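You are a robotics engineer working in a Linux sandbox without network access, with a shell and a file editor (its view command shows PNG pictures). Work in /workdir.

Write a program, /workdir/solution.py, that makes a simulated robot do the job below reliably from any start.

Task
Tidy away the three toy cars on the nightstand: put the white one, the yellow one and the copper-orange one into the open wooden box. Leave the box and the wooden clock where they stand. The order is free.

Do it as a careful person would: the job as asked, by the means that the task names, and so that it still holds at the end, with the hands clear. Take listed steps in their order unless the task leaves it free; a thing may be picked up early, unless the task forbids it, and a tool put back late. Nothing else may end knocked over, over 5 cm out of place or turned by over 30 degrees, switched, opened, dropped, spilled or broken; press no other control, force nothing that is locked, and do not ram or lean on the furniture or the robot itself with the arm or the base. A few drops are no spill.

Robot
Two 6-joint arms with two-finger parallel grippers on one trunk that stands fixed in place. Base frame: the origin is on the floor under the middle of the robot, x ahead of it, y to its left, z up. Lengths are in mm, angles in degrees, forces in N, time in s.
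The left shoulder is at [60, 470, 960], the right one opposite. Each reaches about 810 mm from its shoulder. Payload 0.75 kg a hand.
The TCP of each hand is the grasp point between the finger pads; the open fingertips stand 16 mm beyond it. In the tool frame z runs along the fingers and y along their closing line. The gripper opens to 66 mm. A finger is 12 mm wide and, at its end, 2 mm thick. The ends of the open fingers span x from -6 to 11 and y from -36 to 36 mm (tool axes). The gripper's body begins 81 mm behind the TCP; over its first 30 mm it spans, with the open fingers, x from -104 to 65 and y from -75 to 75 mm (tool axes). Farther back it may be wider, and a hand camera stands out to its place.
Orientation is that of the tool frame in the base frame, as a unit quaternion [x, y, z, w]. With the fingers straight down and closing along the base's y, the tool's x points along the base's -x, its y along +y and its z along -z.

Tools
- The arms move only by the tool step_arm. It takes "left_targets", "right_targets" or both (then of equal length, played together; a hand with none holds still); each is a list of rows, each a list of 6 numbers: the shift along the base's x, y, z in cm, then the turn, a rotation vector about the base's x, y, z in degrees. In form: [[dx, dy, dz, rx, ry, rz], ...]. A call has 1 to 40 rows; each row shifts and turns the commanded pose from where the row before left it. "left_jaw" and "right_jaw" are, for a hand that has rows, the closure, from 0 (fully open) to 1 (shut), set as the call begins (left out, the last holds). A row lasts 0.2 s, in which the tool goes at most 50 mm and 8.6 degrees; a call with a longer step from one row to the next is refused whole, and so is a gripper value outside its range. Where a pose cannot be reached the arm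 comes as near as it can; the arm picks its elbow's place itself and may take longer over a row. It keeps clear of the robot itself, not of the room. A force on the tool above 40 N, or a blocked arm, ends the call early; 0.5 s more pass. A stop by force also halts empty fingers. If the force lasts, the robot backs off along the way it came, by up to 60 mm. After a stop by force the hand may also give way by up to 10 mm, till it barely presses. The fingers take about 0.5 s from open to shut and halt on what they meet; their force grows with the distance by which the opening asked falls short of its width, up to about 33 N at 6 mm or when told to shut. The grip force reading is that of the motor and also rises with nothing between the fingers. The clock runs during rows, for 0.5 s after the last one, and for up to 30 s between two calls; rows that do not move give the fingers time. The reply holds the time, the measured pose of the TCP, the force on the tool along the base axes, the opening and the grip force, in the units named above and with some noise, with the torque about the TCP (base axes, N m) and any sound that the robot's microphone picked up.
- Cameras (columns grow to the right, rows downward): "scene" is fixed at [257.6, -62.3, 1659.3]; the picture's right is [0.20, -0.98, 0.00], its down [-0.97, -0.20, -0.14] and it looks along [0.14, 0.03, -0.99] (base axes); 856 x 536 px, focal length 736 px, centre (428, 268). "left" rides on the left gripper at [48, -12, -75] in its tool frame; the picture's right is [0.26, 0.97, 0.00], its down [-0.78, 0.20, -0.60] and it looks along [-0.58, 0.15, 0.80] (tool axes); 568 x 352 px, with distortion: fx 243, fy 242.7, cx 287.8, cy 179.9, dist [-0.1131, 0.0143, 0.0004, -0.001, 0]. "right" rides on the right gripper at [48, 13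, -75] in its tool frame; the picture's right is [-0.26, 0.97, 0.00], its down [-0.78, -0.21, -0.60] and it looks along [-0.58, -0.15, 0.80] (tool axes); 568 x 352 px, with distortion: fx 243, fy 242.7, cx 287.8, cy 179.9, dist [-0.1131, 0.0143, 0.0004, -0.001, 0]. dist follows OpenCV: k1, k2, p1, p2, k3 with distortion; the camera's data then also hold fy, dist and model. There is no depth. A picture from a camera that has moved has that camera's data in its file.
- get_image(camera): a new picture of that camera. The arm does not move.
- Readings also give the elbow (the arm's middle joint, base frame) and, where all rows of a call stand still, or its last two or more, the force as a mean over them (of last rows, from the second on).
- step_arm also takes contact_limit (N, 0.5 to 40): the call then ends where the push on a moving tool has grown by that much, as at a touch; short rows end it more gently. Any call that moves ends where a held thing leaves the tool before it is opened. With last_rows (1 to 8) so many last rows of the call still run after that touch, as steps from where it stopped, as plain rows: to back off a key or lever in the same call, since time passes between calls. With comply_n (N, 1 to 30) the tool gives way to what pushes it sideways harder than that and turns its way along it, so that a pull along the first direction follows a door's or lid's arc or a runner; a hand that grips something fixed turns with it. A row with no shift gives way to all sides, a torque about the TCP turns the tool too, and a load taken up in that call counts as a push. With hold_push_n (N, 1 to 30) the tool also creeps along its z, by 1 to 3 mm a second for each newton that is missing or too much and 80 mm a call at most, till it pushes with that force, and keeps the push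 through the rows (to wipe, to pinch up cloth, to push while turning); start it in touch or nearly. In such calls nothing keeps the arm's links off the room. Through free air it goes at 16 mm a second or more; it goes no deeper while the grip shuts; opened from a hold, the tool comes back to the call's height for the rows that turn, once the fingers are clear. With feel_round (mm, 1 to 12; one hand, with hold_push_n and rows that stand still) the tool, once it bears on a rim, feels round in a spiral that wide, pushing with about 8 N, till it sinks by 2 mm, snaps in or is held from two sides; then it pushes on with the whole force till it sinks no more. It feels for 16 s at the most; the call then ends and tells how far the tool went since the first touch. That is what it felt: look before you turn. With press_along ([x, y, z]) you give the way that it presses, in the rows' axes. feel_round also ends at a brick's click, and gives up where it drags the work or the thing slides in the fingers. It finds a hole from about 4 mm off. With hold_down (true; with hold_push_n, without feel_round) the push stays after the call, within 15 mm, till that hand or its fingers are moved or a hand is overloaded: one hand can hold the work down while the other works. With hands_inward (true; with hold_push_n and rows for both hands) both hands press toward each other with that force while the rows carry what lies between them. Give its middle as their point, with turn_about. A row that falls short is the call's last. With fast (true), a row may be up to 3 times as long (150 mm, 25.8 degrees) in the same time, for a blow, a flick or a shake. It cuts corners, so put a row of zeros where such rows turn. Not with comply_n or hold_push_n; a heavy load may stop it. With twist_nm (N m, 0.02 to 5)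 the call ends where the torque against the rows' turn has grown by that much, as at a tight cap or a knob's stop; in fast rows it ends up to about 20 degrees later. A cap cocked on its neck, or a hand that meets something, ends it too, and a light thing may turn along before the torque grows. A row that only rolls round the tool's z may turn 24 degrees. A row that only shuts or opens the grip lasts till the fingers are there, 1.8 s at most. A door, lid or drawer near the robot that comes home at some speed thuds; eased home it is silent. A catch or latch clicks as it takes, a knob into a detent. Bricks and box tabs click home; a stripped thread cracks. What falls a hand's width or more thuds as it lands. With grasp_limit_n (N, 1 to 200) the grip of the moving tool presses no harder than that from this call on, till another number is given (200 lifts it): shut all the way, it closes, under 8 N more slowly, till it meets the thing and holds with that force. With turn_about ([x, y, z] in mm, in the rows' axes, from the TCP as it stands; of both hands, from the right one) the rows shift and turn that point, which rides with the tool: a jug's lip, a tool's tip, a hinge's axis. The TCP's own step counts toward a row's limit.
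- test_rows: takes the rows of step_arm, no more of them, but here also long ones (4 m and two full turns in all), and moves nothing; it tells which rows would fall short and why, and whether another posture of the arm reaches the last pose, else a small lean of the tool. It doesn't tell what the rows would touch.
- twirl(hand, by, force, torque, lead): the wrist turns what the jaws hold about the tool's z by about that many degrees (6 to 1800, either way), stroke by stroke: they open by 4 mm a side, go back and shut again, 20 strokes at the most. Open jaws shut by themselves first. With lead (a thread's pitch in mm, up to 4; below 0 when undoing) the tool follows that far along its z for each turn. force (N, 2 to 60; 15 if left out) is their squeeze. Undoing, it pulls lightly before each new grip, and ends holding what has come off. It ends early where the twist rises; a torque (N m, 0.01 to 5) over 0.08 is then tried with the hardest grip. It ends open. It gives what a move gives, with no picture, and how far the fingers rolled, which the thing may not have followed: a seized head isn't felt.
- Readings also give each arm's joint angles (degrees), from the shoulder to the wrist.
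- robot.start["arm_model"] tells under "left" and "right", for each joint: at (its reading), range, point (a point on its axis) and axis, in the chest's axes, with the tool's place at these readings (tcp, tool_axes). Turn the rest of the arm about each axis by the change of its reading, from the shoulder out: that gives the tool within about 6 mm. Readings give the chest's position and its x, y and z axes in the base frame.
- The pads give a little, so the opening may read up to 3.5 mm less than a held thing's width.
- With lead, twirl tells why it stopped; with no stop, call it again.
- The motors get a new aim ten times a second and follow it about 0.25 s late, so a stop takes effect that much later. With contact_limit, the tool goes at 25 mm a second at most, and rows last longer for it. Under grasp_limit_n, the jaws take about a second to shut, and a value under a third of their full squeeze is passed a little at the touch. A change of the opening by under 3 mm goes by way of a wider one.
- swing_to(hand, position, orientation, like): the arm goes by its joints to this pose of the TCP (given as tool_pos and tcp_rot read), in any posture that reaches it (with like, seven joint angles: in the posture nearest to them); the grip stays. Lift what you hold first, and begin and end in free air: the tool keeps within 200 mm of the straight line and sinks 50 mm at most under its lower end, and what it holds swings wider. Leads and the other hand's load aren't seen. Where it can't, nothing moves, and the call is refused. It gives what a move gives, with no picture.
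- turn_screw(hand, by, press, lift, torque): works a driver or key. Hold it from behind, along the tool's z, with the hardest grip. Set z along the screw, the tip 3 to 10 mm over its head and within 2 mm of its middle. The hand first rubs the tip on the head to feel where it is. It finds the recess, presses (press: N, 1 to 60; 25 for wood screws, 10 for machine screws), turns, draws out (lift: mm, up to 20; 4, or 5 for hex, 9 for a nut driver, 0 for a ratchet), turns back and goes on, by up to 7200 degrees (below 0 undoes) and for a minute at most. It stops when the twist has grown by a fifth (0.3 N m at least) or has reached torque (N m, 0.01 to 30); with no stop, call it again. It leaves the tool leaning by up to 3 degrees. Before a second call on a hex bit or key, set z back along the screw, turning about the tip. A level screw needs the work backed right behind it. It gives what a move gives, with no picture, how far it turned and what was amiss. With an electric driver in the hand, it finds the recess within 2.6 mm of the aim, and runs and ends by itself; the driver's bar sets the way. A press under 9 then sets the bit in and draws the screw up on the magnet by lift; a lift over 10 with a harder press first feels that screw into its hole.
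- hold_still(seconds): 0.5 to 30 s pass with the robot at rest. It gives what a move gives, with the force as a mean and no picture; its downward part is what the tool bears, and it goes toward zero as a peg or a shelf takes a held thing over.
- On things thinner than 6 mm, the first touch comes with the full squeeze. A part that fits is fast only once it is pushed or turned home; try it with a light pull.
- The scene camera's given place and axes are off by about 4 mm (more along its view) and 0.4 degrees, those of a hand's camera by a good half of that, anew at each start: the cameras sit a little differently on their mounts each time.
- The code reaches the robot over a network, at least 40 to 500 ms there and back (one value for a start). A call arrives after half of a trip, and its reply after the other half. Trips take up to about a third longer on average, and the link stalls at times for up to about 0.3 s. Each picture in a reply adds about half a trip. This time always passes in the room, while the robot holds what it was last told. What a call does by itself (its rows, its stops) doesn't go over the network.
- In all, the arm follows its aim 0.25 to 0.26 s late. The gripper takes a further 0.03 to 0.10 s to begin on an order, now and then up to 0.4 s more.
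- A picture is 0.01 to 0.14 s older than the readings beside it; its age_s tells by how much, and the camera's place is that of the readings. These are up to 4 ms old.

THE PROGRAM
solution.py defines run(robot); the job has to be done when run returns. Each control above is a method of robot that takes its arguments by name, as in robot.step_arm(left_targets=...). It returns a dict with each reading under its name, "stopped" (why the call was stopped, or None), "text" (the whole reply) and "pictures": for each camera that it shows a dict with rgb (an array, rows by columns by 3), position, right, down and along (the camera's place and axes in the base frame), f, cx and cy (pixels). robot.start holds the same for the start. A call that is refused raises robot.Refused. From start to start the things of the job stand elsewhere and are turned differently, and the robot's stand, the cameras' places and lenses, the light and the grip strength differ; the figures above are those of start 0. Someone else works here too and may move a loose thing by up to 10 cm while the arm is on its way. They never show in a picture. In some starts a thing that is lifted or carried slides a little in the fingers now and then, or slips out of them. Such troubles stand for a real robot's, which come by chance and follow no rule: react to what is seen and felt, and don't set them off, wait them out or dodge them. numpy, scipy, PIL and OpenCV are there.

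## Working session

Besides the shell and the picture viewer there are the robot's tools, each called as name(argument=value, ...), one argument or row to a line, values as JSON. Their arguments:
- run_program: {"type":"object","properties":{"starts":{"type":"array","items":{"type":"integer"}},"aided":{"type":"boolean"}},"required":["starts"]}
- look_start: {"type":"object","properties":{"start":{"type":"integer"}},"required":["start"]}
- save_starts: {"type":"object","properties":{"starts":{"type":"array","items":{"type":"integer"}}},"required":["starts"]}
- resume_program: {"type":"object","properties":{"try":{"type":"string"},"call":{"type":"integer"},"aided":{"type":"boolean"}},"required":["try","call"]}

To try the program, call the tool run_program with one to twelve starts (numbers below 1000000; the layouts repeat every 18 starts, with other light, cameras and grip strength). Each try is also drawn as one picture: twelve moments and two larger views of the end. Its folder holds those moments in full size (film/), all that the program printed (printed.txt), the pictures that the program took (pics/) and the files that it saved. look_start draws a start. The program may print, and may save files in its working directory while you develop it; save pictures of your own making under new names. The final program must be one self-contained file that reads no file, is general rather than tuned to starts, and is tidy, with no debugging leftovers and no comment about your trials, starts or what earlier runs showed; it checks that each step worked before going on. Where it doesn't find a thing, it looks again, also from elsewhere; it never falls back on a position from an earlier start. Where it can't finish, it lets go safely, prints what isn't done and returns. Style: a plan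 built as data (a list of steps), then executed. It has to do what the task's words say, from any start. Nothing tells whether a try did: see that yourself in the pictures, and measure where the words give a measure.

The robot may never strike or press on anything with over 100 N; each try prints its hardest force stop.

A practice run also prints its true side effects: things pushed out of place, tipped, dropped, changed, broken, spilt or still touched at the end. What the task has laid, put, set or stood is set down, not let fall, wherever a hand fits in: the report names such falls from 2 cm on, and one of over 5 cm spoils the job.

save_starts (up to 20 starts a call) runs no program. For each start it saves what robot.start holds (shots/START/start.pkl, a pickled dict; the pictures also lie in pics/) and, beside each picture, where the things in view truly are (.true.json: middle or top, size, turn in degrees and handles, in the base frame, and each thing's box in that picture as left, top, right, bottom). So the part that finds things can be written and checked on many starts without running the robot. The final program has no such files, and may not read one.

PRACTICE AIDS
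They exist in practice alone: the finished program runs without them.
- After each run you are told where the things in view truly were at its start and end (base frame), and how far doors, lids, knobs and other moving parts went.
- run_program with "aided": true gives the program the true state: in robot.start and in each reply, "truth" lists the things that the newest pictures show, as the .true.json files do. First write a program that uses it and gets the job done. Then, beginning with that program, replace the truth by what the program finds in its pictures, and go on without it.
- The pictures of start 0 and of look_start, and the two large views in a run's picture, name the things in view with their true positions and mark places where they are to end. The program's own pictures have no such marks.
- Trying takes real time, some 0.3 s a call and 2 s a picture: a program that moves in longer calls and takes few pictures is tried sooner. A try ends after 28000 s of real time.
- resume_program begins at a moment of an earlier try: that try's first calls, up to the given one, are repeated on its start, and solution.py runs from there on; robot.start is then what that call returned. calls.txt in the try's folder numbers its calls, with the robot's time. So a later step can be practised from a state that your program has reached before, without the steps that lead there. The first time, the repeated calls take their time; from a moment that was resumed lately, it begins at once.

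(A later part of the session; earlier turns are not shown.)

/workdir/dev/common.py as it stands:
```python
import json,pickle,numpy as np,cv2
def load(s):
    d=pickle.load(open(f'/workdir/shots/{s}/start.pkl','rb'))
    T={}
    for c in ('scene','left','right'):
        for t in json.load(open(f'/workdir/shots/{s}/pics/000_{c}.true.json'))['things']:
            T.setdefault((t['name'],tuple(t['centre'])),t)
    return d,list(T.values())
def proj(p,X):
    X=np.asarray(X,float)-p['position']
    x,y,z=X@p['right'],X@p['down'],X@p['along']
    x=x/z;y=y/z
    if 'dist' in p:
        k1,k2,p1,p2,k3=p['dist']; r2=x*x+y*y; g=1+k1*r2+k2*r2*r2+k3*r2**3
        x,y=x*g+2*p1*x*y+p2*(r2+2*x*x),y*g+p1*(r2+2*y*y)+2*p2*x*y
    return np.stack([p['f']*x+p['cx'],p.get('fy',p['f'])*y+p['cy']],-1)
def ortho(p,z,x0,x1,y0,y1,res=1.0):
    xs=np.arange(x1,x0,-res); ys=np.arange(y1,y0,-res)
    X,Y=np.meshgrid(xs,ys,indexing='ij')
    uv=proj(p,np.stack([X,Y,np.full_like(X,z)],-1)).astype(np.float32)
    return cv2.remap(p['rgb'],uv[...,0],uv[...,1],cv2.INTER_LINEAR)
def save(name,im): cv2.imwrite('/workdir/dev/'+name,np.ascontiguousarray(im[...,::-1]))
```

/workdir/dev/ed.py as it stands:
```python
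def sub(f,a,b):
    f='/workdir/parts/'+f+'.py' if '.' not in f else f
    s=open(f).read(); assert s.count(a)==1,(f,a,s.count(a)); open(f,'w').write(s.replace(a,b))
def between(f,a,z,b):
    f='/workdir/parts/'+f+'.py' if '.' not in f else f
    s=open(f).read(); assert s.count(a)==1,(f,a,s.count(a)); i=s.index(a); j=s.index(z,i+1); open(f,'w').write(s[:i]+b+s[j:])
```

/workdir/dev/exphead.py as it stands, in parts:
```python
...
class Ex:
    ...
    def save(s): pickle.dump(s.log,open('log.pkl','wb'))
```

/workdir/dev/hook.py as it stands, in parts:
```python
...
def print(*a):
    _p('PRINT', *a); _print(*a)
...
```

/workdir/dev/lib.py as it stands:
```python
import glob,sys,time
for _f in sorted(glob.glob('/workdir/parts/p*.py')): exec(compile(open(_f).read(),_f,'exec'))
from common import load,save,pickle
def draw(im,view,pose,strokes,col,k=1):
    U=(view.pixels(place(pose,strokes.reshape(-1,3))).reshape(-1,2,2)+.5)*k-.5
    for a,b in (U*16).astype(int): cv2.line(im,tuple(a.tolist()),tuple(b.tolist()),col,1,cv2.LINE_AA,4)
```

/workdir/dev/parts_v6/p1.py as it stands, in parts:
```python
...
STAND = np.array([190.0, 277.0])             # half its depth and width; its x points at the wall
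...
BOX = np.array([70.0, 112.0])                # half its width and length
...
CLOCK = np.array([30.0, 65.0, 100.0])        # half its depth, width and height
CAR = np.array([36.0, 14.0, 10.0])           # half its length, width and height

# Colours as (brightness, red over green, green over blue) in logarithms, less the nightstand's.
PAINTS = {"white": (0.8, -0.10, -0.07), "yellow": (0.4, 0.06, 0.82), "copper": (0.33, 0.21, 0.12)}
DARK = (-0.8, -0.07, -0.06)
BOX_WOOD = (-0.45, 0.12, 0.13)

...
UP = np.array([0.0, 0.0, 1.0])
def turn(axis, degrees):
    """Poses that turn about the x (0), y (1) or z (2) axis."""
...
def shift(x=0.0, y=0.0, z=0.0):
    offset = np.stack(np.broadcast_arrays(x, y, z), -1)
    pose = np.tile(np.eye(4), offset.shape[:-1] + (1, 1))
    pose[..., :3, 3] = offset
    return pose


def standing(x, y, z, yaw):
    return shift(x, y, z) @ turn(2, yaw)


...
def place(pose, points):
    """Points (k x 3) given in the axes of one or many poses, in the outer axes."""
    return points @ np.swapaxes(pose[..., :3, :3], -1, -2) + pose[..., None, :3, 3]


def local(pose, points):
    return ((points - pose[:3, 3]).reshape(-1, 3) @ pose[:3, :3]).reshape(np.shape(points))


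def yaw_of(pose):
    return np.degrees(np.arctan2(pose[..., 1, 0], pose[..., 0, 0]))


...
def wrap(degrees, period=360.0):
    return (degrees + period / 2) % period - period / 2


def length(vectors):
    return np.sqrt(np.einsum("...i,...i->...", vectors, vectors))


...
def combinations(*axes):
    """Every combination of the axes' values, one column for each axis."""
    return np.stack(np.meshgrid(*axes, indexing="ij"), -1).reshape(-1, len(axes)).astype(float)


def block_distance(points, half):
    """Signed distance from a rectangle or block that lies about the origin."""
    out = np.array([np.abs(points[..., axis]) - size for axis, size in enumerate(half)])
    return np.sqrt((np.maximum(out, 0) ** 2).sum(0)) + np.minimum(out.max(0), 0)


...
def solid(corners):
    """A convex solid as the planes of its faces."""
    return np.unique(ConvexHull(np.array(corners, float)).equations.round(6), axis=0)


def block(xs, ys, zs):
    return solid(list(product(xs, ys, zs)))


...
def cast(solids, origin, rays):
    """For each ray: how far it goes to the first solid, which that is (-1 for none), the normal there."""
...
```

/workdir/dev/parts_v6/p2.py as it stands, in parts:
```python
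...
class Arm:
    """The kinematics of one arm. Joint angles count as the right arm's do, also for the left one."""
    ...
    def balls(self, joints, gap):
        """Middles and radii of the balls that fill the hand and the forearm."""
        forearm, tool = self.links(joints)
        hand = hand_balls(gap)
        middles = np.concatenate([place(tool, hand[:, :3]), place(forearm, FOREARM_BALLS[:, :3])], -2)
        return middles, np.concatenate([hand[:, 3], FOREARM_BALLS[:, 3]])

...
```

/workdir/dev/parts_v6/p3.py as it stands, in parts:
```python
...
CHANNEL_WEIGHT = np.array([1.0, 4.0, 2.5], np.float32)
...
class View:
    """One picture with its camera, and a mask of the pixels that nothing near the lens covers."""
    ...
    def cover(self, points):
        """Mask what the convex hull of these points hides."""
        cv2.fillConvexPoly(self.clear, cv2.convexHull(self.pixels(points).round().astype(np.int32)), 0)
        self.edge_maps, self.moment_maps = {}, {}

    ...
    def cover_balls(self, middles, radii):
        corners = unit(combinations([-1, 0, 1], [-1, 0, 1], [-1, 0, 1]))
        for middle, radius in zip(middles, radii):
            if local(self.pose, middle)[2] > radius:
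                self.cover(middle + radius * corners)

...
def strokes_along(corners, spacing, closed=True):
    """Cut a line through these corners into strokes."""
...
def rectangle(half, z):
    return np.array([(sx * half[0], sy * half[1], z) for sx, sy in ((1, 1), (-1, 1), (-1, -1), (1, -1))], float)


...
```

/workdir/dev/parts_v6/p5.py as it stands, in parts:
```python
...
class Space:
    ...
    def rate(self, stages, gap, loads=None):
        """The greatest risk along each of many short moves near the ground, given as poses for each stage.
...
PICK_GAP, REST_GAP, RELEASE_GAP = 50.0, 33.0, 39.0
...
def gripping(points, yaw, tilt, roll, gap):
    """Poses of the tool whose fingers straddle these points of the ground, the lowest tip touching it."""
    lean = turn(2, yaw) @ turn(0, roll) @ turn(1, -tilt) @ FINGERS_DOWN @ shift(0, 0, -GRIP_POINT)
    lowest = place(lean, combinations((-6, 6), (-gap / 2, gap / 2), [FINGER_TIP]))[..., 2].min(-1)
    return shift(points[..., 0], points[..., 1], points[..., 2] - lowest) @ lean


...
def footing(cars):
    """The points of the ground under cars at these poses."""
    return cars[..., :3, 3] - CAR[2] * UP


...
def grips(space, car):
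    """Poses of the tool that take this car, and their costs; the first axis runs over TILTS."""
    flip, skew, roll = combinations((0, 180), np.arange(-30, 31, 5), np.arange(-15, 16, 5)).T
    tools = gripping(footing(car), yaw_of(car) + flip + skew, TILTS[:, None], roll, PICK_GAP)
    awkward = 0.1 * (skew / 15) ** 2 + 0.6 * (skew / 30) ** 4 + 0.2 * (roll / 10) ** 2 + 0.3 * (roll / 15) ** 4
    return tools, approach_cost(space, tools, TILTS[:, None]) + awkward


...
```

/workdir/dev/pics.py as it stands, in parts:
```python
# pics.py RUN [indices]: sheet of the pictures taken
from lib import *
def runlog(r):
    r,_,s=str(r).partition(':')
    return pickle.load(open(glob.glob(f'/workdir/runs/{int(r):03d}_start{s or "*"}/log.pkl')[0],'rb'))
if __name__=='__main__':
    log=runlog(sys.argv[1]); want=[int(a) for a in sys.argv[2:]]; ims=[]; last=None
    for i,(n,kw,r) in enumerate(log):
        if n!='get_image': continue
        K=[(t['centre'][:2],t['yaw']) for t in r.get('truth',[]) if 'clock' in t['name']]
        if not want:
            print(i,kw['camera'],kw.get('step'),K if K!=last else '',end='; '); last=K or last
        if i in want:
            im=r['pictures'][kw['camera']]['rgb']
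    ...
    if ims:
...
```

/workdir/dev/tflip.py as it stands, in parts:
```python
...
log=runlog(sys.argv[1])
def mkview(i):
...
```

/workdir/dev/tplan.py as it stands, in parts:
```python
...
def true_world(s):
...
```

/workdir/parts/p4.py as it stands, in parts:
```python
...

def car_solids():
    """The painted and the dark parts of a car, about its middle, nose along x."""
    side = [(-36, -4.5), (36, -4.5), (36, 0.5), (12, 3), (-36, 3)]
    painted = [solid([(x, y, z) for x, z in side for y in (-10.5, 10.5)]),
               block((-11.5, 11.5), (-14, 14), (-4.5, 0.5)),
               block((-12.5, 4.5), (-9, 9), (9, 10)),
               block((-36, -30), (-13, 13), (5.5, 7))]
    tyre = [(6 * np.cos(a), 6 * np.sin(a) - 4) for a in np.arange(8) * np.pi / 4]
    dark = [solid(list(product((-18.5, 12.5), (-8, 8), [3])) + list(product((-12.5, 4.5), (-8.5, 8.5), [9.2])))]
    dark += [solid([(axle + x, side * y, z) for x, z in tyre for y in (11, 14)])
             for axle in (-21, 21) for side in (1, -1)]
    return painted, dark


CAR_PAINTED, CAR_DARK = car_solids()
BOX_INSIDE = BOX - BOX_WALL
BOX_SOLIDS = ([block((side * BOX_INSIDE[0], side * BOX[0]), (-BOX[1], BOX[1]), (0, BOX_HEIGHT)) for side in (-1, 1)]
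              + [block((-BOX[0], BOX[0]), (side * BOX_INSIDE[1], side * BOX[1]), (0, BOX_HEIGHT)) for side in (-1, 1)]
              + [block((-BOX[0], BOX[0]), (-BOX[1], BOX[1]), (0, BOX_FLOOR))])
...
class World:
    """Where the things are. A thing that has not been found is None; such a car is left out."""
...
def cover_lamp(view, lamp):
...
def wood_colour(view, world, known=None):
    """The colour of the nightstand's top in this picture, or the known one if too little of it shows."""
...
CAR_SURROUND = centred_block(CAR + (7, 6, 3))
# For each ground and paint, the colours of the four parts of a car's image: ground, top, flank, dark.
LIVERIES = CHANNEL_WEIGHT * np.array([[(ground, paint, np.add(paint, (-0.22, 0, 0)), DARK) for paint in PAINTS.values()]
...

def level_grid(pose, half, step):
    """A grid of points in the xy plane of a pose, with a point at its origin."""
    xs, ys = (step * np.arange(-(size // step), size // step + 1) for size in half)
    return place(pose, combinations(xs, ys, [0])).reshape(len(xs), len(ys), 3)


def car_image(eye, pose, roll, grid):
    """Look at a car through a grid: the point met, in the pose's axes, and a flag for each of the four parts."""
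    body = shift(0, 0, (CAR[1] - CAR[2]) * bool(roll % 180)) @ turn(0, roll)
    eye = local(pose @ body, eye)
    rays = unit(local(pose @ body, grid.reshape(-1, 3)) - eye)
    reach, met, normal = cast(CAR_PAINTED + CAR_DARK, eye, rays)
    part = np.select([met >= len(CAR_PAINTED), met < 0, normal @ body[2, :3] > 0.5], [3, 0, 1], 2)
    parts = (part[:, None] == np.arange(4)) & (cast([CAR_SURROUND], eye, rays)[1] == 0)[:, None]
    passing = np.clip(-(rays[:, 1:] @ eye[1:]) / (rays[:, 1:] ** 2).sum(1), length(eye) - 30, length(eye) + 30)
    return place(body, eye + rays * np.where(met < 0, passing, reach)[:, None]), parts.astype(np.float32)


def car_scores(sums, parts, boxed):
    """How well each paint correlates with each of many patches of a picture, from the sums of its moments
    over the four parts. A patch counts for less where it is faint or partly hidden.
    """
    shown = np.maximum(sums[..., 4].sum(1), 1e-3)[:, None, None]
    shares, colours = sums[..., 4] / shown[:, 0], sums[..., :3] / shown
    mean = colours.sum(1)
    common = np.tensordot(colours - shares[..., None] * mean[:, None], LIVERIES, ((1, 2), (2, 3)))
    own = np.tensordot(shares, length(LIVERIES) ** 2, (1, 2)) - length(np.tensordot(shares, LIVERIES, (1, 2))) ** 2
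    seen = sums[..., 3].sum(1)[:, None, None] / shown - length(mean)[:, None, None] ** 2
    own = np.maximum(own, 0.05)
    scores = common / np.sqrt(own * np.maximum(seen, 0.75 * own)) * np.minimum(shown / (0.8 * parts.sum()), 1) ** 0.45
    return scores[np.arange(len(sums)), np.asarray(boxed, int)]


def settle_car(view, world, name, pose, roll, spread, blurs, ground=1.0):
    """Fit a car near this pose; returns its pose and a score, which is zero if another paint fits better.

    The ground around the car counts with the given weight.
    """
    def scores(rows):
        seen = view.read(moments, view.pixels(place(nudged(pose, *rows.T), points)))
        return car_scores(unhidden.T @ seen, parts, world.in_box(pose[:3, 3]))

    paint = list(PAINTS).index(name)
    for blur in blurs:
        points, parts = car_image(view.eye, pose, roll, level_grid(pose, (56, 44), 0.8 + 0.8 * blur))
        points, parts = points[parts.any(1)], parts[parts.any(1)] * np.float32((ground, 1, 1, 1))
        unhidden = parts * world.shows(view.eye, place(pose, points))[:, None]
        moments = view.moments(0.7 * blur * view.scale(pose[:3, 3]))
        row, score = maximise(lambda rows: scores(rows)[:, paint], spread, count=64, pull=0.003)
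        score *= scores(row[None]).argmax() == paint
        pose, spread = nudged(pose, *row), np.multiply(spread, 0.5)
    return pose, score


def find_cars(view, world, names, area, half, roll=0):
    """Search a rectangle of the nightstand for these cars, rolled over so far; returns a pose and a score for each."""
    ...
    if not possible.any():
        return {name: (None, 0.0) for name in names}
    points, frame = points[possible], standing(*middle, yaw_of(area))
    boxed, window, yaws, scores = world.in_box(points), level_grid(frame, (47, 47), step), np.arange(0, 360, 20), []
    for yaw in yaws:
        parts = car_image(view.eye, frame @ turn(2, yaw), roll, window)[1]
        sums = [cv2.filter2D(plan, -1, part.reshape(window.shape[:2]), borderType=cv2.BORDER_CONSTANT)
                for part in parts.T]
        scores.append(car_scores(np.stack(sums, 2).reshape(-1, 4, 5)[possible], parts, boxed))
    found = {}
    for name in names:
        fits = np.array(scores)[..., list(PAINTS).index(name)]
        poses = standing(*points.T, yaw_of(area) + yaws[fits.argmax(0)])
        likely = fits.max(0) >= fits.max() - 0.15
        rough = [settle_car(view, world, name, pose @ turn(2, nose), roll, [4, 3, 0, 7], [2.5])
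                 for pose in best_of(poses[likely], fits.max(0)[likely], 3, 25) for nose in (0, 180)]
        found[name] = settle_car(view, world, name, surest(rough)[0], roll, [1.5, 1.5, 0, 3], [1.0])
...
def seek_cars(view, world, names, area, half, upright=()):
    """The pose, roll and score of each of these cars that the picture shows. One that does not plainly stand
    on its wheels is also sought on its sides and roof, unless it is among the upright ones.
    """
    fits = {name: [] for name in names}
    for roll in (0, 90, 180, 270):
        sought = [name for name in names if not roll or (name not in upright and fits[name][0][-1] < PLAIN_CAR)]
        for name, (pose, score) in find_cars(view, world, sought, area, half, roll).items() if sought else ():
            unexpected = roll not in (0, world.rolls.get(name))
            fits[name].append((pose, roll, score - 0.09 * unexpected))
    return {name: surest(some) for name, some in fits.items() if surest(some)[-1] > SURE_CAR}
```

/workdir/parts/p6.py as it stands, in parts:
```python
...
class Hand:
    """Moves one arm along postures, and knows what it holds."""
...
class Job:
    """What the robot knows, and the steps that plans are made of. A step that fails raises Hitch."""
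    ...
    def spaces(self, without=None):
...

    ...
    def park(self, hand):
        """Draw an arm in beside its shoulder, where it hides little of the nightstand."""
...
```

View /workdir/dev/z.png

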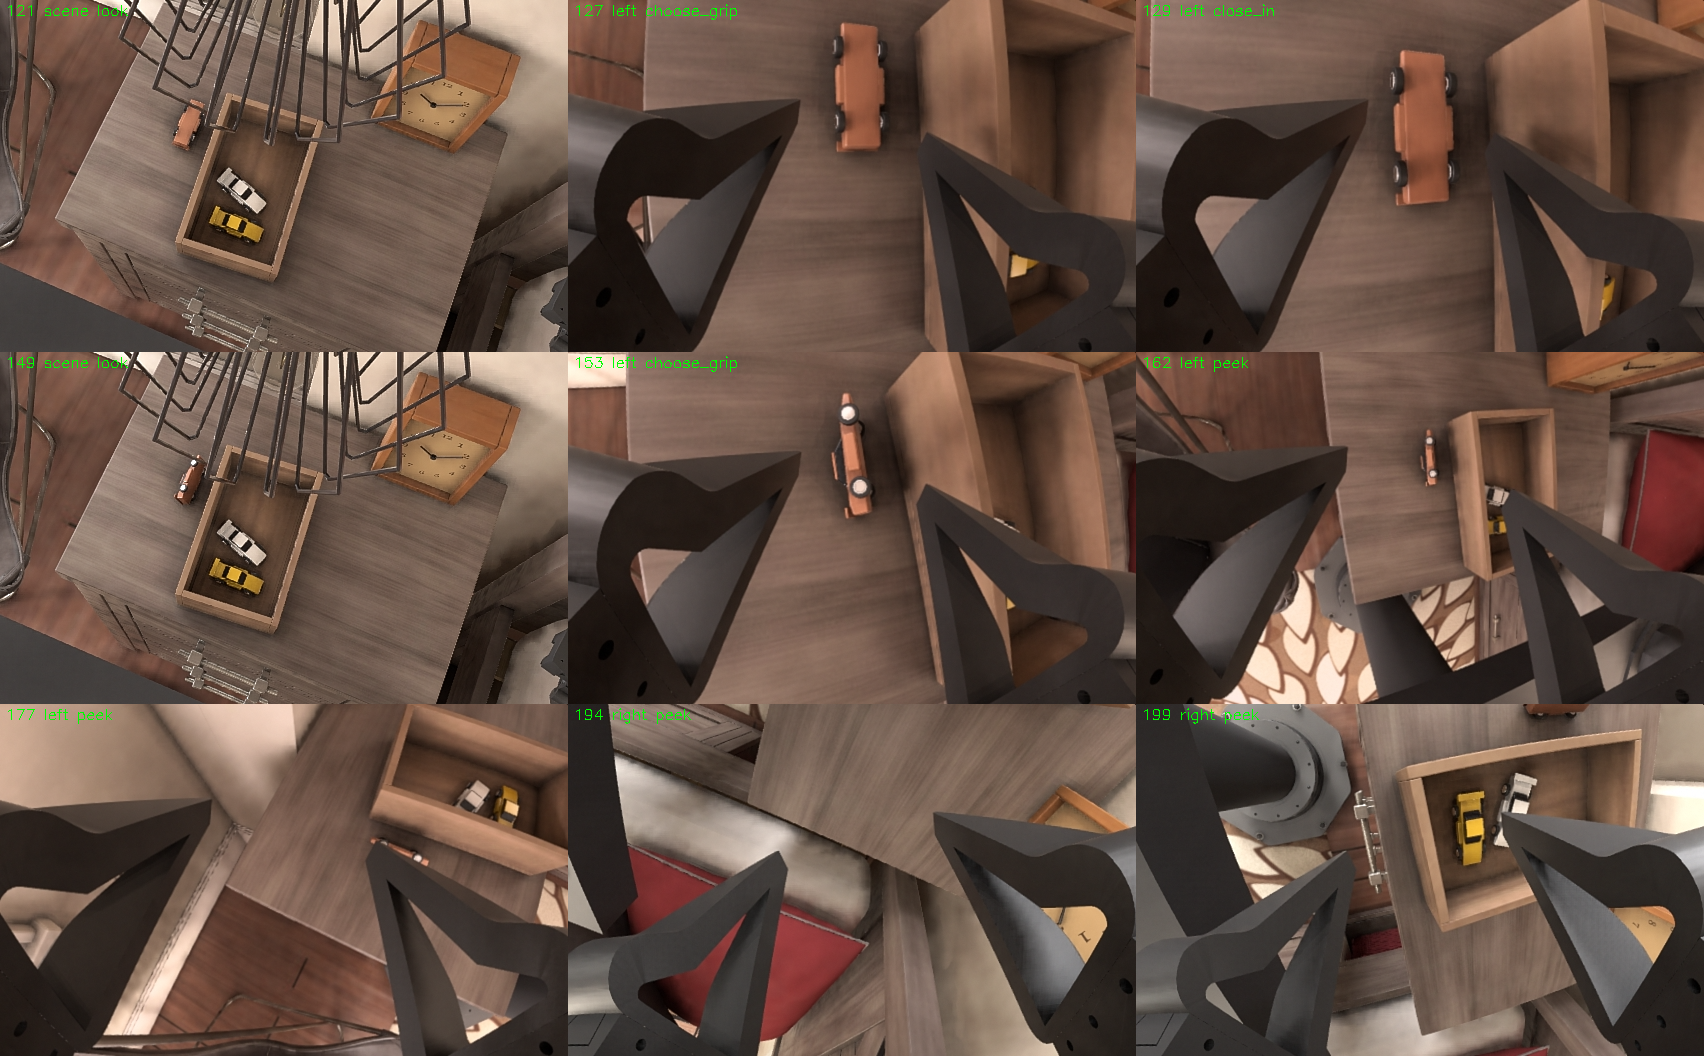

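```bash
cd /workdir/dev; export OMP_NUM_THREADS=1 OPENBLAS_NUM_THREADS=1; cat > tcover.py <<'E'
from tplan import *
import lib
from multiprocessing import Pool
def sample(w,rng):
    for _ in range(9999):
        n=rng.choice(list(PAINTS)); P=w.cars[n]
        for k in range(rng.choice([1,2])):
            a=rng.uniform(0,6.28); r=rng.uniform(30,100); P=shift(r*np.cos(a),r*np.sin(a))@P@turn(2,rng.uniform(-60,60))
        pts=place(P,strokes_along(rectangle(CAR,0),8)[:,0])
        if block_distance(local(w.stand,pts),STAND).max()<0 and block_distance(local(w.clock,pts),CLOCK[:2]).min()>2 and block_distance(local(w.box,pts),BOX).min()>2: return n,P
def pinch(sp,car,alongs,skews,rolls,gap=PICK_GAP,tilts=np.arange(-50,51,10.)):
    al,flip,skew,roll,tilt=combinations(alongs,(0,180),skews,rolls,tilts).T
    tools=gripping(footing(car@shift(al)),yaw_of(car)+flip+skew,tilt,roll,gap)
    return sp.rate([tools@shift(0,0,-b) for b in (0,30,60)],gap).min()
def press(sp,car):
    al,yaw,tilt=combinations((-28,0,28),np.arange(0,360,15),np.arange(-55,56,10)).T
    tools=gripping(footing(car@shift(al))+np.where(al==0,20,13)[:,None]*UP,yaw,tilt,0,0)
    return sp.rate([tools@shift(0,0,-b) for b in (0,30,60)],0).min()
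def job_(s):
    d,w=true_world(s); job=Job(type('R',(),{'start':d})); job.world=w
    Hand.follow=lambda h,p,pace=0:(setattr(h,'aim',p[-1]),setattr(h,'joints',p[-1]))
    for h in job.hands.values(): job.park(h)
    rng=np.random.default_rng(s); S=[sample(w,rng) for _ in range(60)]; w.cars={}; out=[]
    for n,P in S:
        sps=list(job.spaces().values())
        a=min(grips(sp,P)[1].min() for sp in sps); row=[s,*P[:2,3],wrap(yaw_of(P),180),a]
        pts=place(P,strokes_along(rectangle(CAR,0),8)[:,0]); row+=[block_distance(local(w.box,pts),BOX).min(),block_distance(local(w.clock,pts),CLOCK[:2]).min()]
        if a>1.8:
            row+=[min(pinch(sp,P,(-28,0,28),np.arange(-30,31,10),np.arange(-30,31,10)) for sp in sps),min(pinch(sp,P,(-28,0,28),np.arange(-45,46,15),np.arange(-30,31,10)) for sp in sps),min(press(sp,P) for sp in sps)]
        else: row+=[0,0,0]
        out.append(row)
    return out
if __name__=='__main__':
    R=np.array(sum(Pool(2).map(job_,range(18)),[])); np.save('out/cover.npy',R)
    print(len(R),[(t,(R[:,4]>t).mean().round(3)) for t in (1,1.8,3,4)])
    B=R[R[:,4]>3]
    for k,n in ((7,'pinch'),(8,'pinch45'),(9,'press')): print(n,[(t,int((B[:,k]<t).sum())) for t in (.5,1,2.4)],'of',len(B))
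    near=(B[:,5]<25)|(B[:,6]<40); print('near box/clock',near.sum(),[(B[near,k]<1).sum() for k in (7,8,9)],'far',(~near).sum(),[(B[~near,k]<1).sum() for k in (7,8,9)])
E
time python tcover.py
```

```text
1080 [(1, np.float64(0.089)), (1.8, np.float64(0.06)), (3, np.float64(0.043)), (4, np.float64(0.04))]
pinch [(0.5, 25), (1, 28), (2.4, 31)] of 46
pinch45 [(0.5, 26), (1, 28), (2.4, 35)] of 46
press [(0.5, 30), (1, 35), (2.4, 39)] of 46
near box/clock 18 [np.int64(7), np.int64(7), np.int64(12)] far 28 [np.int64(21), np.int64(21), np.int64(23)]
real	3m10.463s
user	6m5.651s
sys	0m0.460s
```

```bash
cd /workdir/dev; python - <<'E'
import numpy as np
R=np.load('out/cover.npy'); B=R[R[:,4]>2.5]
np.set_printoptions(suppress=True,linewidth=150)
for r in B[np.argsort(B[:,5])]: print('L%d (%.0f,%.0f|%.0f) now %.1f box %.0f clk %.0f | pinch %.1f p45 %.1f press %.1f'%tuple(r))
E
```

```text
L7 (591,-239|38) now inf box 2 clk 12 | pinch inf p45 inf press 1.9
L10 (432,-296|77) now inf box 3 clk 94 | pinch 0.0 p45 0.0 press 0.0
L12 (491,10|9) now 4.0 box 4 clk 266 | pinch 0.0 p45 0.0 press 0.0
L15 (546,26|-3) now 2.8 box 4 clk 257 | pinch 0.0 p45 0.0 press 0.0
L15 (545,1|-45) now inf box 4 clk 214 | pinch inf p45 2.0 press 0.2
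L10 (391,-324|4) now inf box 7 clk 112 | pinch 0.3 p45 0.1 press 0.1
L2 (458,-55|36) now 2.6 box 10 clk 236 | pinch 0.0 p45 0.0 press 0.0
L8 (557,-53|-17) now inf box 12 clk 182 | pinch inf p45 1.5 press 1.9
L8 (560,-48|-10) now inf box 15 clk 190 | pinch inf p45 2.3 press 2.1
L15 (553,-4|-62) now inf box 19 clk 207 | pinch 0.7 p45 0.3 press 0.0
L9 (602,139|35) now inf box 22 clk 24 | pinch inf p45 inf press 0.4
L8 (572,-58|-24) now inf box 26 clk 173 | pinch inf p45 inf press 1.8
L0 (593,-177|87) now 2.9 box 26 clk 93 | pinch 1.9 p45 0.7 press 0.3
L15 (578,-10|-34) now inf box 27 clk 205 | pinch 0.5 p45 0.5 press 0.1
L12 (578,-0|-16) now inf box 27 clk 235 | pinch 0.1 p45 0.1 press 0.0
L15 (575,15|18) now inf box 28 clk 241 | pinch 0.1 p45 0.1 press 0.0
L9 (614,145|43) now inf box 28 clk 14 | pinch inf p45 inf press 0.4
L12 (611,20|40) now inf box 32 clk 245 | pinch inf p45 inf press inf
L15 (609,-36|5) now inf box 39 clk 195 | pinch inf p45 inf press inf
L9 (604,101|64) now inf box 47 clk 49 | pinch 2.0 p45 0.9 press 0.4
L8 (573,-1|-4) now inf box 51 clk 240 | pinch 0.0 p45 0.0 press 0.0
L8 (561,-21|-60) now inf box 52 clk 200 | pinch 0.0 p45 0.0 press 0.0
L6 (633,-181|-53) now 3.0 box 59 clk 22 | pinch 0.3 p45 0.3 press 0.5
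L8 (591,-8|6) now inf box 60 clk 235 | pinch inf p45 1.9 press 0.2
L15 (606,28|-13) now inf box 61 clk 253 | pinch 0.0 p45 0.0 press 0.0
L6 (614,-36|44) now inf box 64 clk 173 | pinch 0.6 p45 0.6 press 0.8
L16 (582,-25|12) now 3.0 box 64 clk 261 | pinch 0.7 p45 0.9 press 0.4
L9 (641,118|78) now inf box 71 clk 12 | pinch inf p45 inf press inf
L8 (596,16|14) now inf box 77 clk 253 | pinch 0.0 p45 0.1 press 0.1
L8 (611,-25|-36) now inf box 79 clk 200 | pinch inf p45 inf press inf
L9 (555,22|82) now 3.6 box 90 clk 142 | pinch 0.0 p45 0.0 press 0.0
L17 (555,-281|20) now inf box 92 clk 3 | pinch 1.2 p45 1.2 press 0.6
L9 (633,44|-55) now inf box 96 clk 88 | pinch 0.8 p45 1.2 press 0.7
L9 (611,35|-18) now inf box 97 clk 101 | pinch 0.1 p45 0.2 press 0.2
L8 (609,40|25) now inf box 102 clk 270 | pinch 0.0 p45 0.0 press 0.1
L9 (587,18|-26) now inf box 106 clk 133 | pinch 0.0 p45 0.1 press 0.1
L6 (612,37|-37) now inf box 109 clk 244 | pinch 0.0 p45 0.0 press 0.0
L9 (658,76|51) now inf box 110 clk 30 | pinch inf p45 inf press inf
L6 (618,23|-53) now inf box 111 clk 226 | pinch 0.0 p45 0.0 press 0.2
L9 (676,92|66) now inf box 115 clk 5 | pinch inf p45 inf press inf
L6 (672,-198|84) now inf box 116 clk 5 | pinch 2.0 p45 1.3 press 0.6
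L4 (570,11|45) now inf box 117 clk 313 | pinch 0.1 p45 0.0 press 0.0
L9 (625,32|16) now inf box 122 clk 84 | pinch inf p45 inf press inf
L9 (584,14|6) now inf box 125 clk 127 | pinch 0.1 p45 0.1 press 0.1
L11 (567,28|35) now inf box 168 clk 303 | pinch 0.0 p45 0.0 press 0.0
L1 (595,-17|-19) now inf box 169 clk 286 | pinch 0.1 p45 0.1 press 0.2
L13 (561,-386|-89) now inf box 187 clk 10 | pinch 0.2 p45 0.1 press 0.2
L14 (599,-35|4) now inf box 187 clk 289 | pinch 0.1 p45 0.1 press 0.1
L14 (576,27|31) now inf box 195 clk 339 | pinch 0.0 p45 0.0 press 0.0
L13 (568,-403|-71) now 3.0 box 200 clk 4 | pinch 0.2 p45 0.2 press 0.3
```

```bash
cd /workdir/dev; export OMP_NUM_THREADS=1 OPENBLAS_NUM_THREADS=1; cp -r ../parts parts_v7; cat > tside.py <<'E'
from tflip import *
def anyview(log,i):
    import tflip; tflip.log=log
    n,kw,r=log[i]
    if kw['camera']!='scene': return tflip.mkview(i)[:2]
    w=World(**kw['world']); v=View(r['pictures']['scene']); s=log[0][2]
    for a,h in kw['hands'].items():
        arm=Arm(a,s); arm.drift=kw['drift']; v.cover_balls(*arm.balls(h['joints'],h['gap']))
    cover_lamp(v,w.lamp); v.wood=wood_colour(v,w); return v,w
if __name__=='__main__':
    for i in map(int,sys.argv[3:]):
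        v,w=anyview(log,i); name=sys.argv[2]; T=[t for t in log[i][2]['truth'] if 'toy' in t['name']]
        at=w.cars.get(name); at=at if at is not None else last; last=at
        t=min(T,key=lambda t:length(np.array(t['centre'])-at[:3,3])); o=f"{i} {log[i][1]['camera']} tilt {t['tilt']}:"
        for roll in (0,180,90,270,120,240):
            p,s=find_cars(v,w,[name],standing(*t['centre'][:2],701,0),(42,42),roll)[name]
            o+=f" r{roll} {s:.2f} ({p[0,3]-t['centre'][0]:.0f},{p[1,3]-t['centre'][1]:.0f})"
        print(o)
E
python tside.py 17:77 copper 121 129 149 153 162; python tside.py 17:82 copper 85 104 159; python - <<'E'
from ed import *
between('p4','def car_solids','BOX_INSIDE =','''def car_solids():
    """The painted, the dark and the bright parts of a car, about its middle, nose along x."""
    def discs(radius, ys):
        ring = [(radius * np.cos(angle), radius * np.sin(angle) - 4) for angle in np.arange(8) * np.pi / 4]
        return [solid([(axle + x, side * y, z) for x, z in ring for y in ys])
                for axle in (-AXLE, AXLE) for side in (1, -1)]

    profile = [(-36, -4.5), (36, -4.5), (36, 0.5), (12, 3), (-36, 3)]
    painted = [solid([(x, y, z) for x, z in profile for y in (-10.5, 10.5)]),
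               block((-11.5, 11.5), (-14, 14), (-4.5, 0.5)),
               block((-12.5, 4.5), (-9, 9), (9, 10)),
               block((-36, -30), (-13, 13), (5.5, 7))]
    cabin = solid([*product((-18.5, 12.5), (-8, 8), [3]), *product((-12.5, 4.5), (-8.5, 8.5), [9.2])])
    return painted, [cabin, *discs(6, (11, 14))], discs(3.7, (13, 14.1))


CAR_PAINTED, CAR_DARK, CAR_BRIGHT = car_solids()
''')
sub('p1','''half its length, width and height

''','''half its length, width and height
AXLE = 21.0                                  # how far each axle is from the car's middle

''')
sub('p1','DARK = (-0.8, -0.07, -0.06)\n','DARK, BRIGHT = (-0.8, -0.07, -0.06), (0.5, -0.10, -0.07)\n')
between('p4','# For each ground and paint','def level_grid','''# For each ground and paint, the colours of the five parts of a car's image: ground, top, flank, dark, bright.
LIVERIES = CHANNEL_WEIGHT * np.array([[(ground, paint, np.add(paint, (-0.22, 0, 0)), DARK, BRIGHT)
                                       for paint in PAINTS.values()] for ground in ((0, 0, 0), BOX_WOOD)], np.float32)
# The angles about its length at which a car can lie, and how much higher its middle is then.
LIES = {0: 0, 180: 0, 90: 4, 270: 4, 120: 3, 240: 3}


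''')
sub('p4','a flag for each of the four parts','a flag for each of the five parts')
sub('p4','shift(0, 0, (CAR[1] - CAR[2]) * bool(roll % 180))','shift(0, 0, LIES[roll])')
sub('p4','''cast(CAR_PAINTED + CAR_DARK, eye, rays)
    part = np.select([met >= len(CAR_PAINTED), met < 0, normal @ body[2, :3] > 0.5], [3, 0, 1], 2)
    parts = (part[:, None] == np.arange(4))''','''cast(CAR_PAINTED + CAR_DARK + CAR_BRIGHT, eye, rays)
    unpainted = met - len(CAR_PAINTED)
    part = np.select([unpainted >= len(CAR_DARK), unpainted >= 0, met < 0, normal @ body[2, :3] > 0.5], [4, 3, 0, 1], 2)
    parts = (part[:, None] == np.arange(5))''')
sub('p4','over the four parts.','over the five parts.')
sub('p4','(ground, 1, 1, 1)','(ground, 1, 1, 1, 1)')
sub('p4','reshape(-1, 4, 5)','reshape(-1, 5, 5)')
sub('p4','for roll in (0, 90, 180, 270):','for roll in LIES:')
E
echo NEW; python tside.py 17:77 copper 121 129 149 153 162; python tside.py 17:82 copper 85 104 159; python tside.py 17:82 yellow 104 109 111 145;  python tside.py 15:61 white 14 16 49 51 136
```

```text
121 scene tilt 178: r0 0.47 (-3,7) r180 0.68 (-3,7) r90 0.33 (10,3) r270 0.26 (12,6) r120 0.45 (-4,7) r240 0.49 (-4,7)
129 left tilt 178: r0 0.60 (0,6) r180 0.82 (-0,8) r90 0.35 (-6,6) r270 0.36 (2,7) r120 0.58 (-0,6) r240 0.60 (0,6)
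149 scene tilt 120: r0 0.37 (-2,5) r180 0.46 (-3,3) r90 0.24 (-2,1) r270 0.32 (-2,1) r120 0.52 (-3,4) r240 0.49 (-2,4)
153 left tilt 120: r0 0.23 (4,-28) r180 0.29 (-17,5) r90 0.37 (-3,4) r270 0.37 (-3,4) r120 0.41 (-3,5) r240 0.47 (-3,5)
162 left tilt 120: r0 0.21 (32,-41) r180 0.37 (3,12) r90 0.38 (4,10) r270 0.37 (4,10) r120 0.36 (4,11) r240 0.40 (5,11)
85 left tilt 0: r0 0.82 (0,-0) r180 0.66 (-0,0) r90 0.37 (-8,2) r270 0.35 (2,1) r120 0.42 (6,0) r240 0.38 (-4,3)
104 scene tilt 0: r0 0.52 (-0,-1) r180 0.54 (-3,-1) r90 0.30 (0,-1) r270 0.29 (1,-0) r120 0.44 (-2,-1) r240 0.42 (-1,-1)
159 scene tilt 0: r0 0.49 (-1,-1) r180 0.45 (-3,-2) r90 0.28 (-3,-16) r270 0.27 (5,-13) r120 0.43 (-1,-2) r240 0.43 (-1,-2)
NEW
121 scene tilt 178: r0 0.47 (-2,7) r180 0.68 (-3,7) r90 0.32 (7,11) r270 0.25 (10,2) r120 0.47 (-4,7) r240 0.49 (-3,8)
129 left tilt 178: r0 0.61 (0,6) r180 0.83 (-1,8) r90 0.32 (-6,7) r270 0.34 (2,7) r120 0.59 (-0,6) r240 0.61 (-0,6)
149 scene tilt 120: r0 0.36 (-2,5) r180 0.45 (-3,3) r90 0.33 (-2,4) r270 0.30 (-1,1) r120 0.56 (-3,4) r240 0.53 (-2,5)
153 left tilt 120: r0 0.23 (3,-28) r180 0.29 (-17,5) r90 0.50 (-3,4) r270 0.49 (-3,4) r120 0.55 (-3,5) r240 0.61 (-3,5)
162 left tilt 120: r0 0.26 (13,-20) r180 0.38 (3,12) r90 0.49 (4,11) r270 0.47 (4,11) r120 0.49 (5,11) r240 0.52 (5,11)
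85 left tilt 0: r0 0.82 (0,-0) r180 0.66 (-0,0) r90 0.38 (-8,2) r270 0.26 (-24,3) r120 0.39 (-5,2) r240 0.39 (-5,2)
104 scene tilt 0: r0 0.53 (-0,-1) r180 0.54 (-3,-1) r90 0.29 (0,-2) r270 0.28 (0,-1) r120 0.43 (-2,-1) r240 0.43 (-1,-1)
159 scene tilt 0: r0 0.49 (-1,-1) r180 0.45 (-3,-2) r90 0.29 (-3,-16) r270 0.26 (4,-14) r120 0.44 (-1,-2) r240 0.43 (0,-2)
104 scene tilt 0: r0 0.78 (1,2) r180 0.75 (1,2) r90 0.44 (-2,-1) r270 0.47 (2,2) r120 0.69 (1,2) r240 0.66 (0,1)
109 right tilt 0: r0 0.90 (-0,-2) r180 0.79 (-2,-2) r90 0.49 (0,2) r270 0.48 (0,-1) r120 0.72 (0,-1) r240 0.69 (0,-1)
111 right tilt 0: r0 0.85 (2,-1) r180 0.76 (1,-1) r90 0.58 (3,1) r270 0.57 (2,2) r120 0.75 (3,0) r240 0.71 (2,-0)
145 right tilt 0: r0 0.80 (1,-1) r180 0.72 (1,-0) r90 0.35 (-33,-6) r270 0.36 (-28,-4) r120 0.59 (4,2) r240 0.55 (4,-1)
14 right tilt 0: r0 0.66 (4,-3) r180 0.70 (4,-4) r90 0.32 (17,-32) r270 0.24 (-11,18) r120 0.42 (2,-1) r240 0.44 (5,-0)
16 right tilt 0: r0 0.61 (4,-5) r180 0.65 (4,-6) r90 0.32 (8,-13) r270 0.33 (2,-14) r120 0.42 (2,-4) r240 0.44 (4,-1)
49 right tilt 0: r0 0.85 (4,-3) r180 0.76 (5,-3) r90 0.30 (12,-1) r270 0.26 (10,-5) r120 0.50 (10,-6) r240 0.50 (8,-5)
51 right tilt 0: r0 0.87 (6,-5) r180 0.67 (5,-4) r90 0.32 (19,-22) r270 0.35 (-13,25) r120 0.52 (11,-7) r240 0.47 (11,-7)
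136 scene tilt 0: r0 0.73 (7,-7) r180 0.60 (5,-7) r90 0.44 (6,11) r270 0.42 (6,-5) r120 0.44 (1,8) r240 0.53 (6,-6)
```

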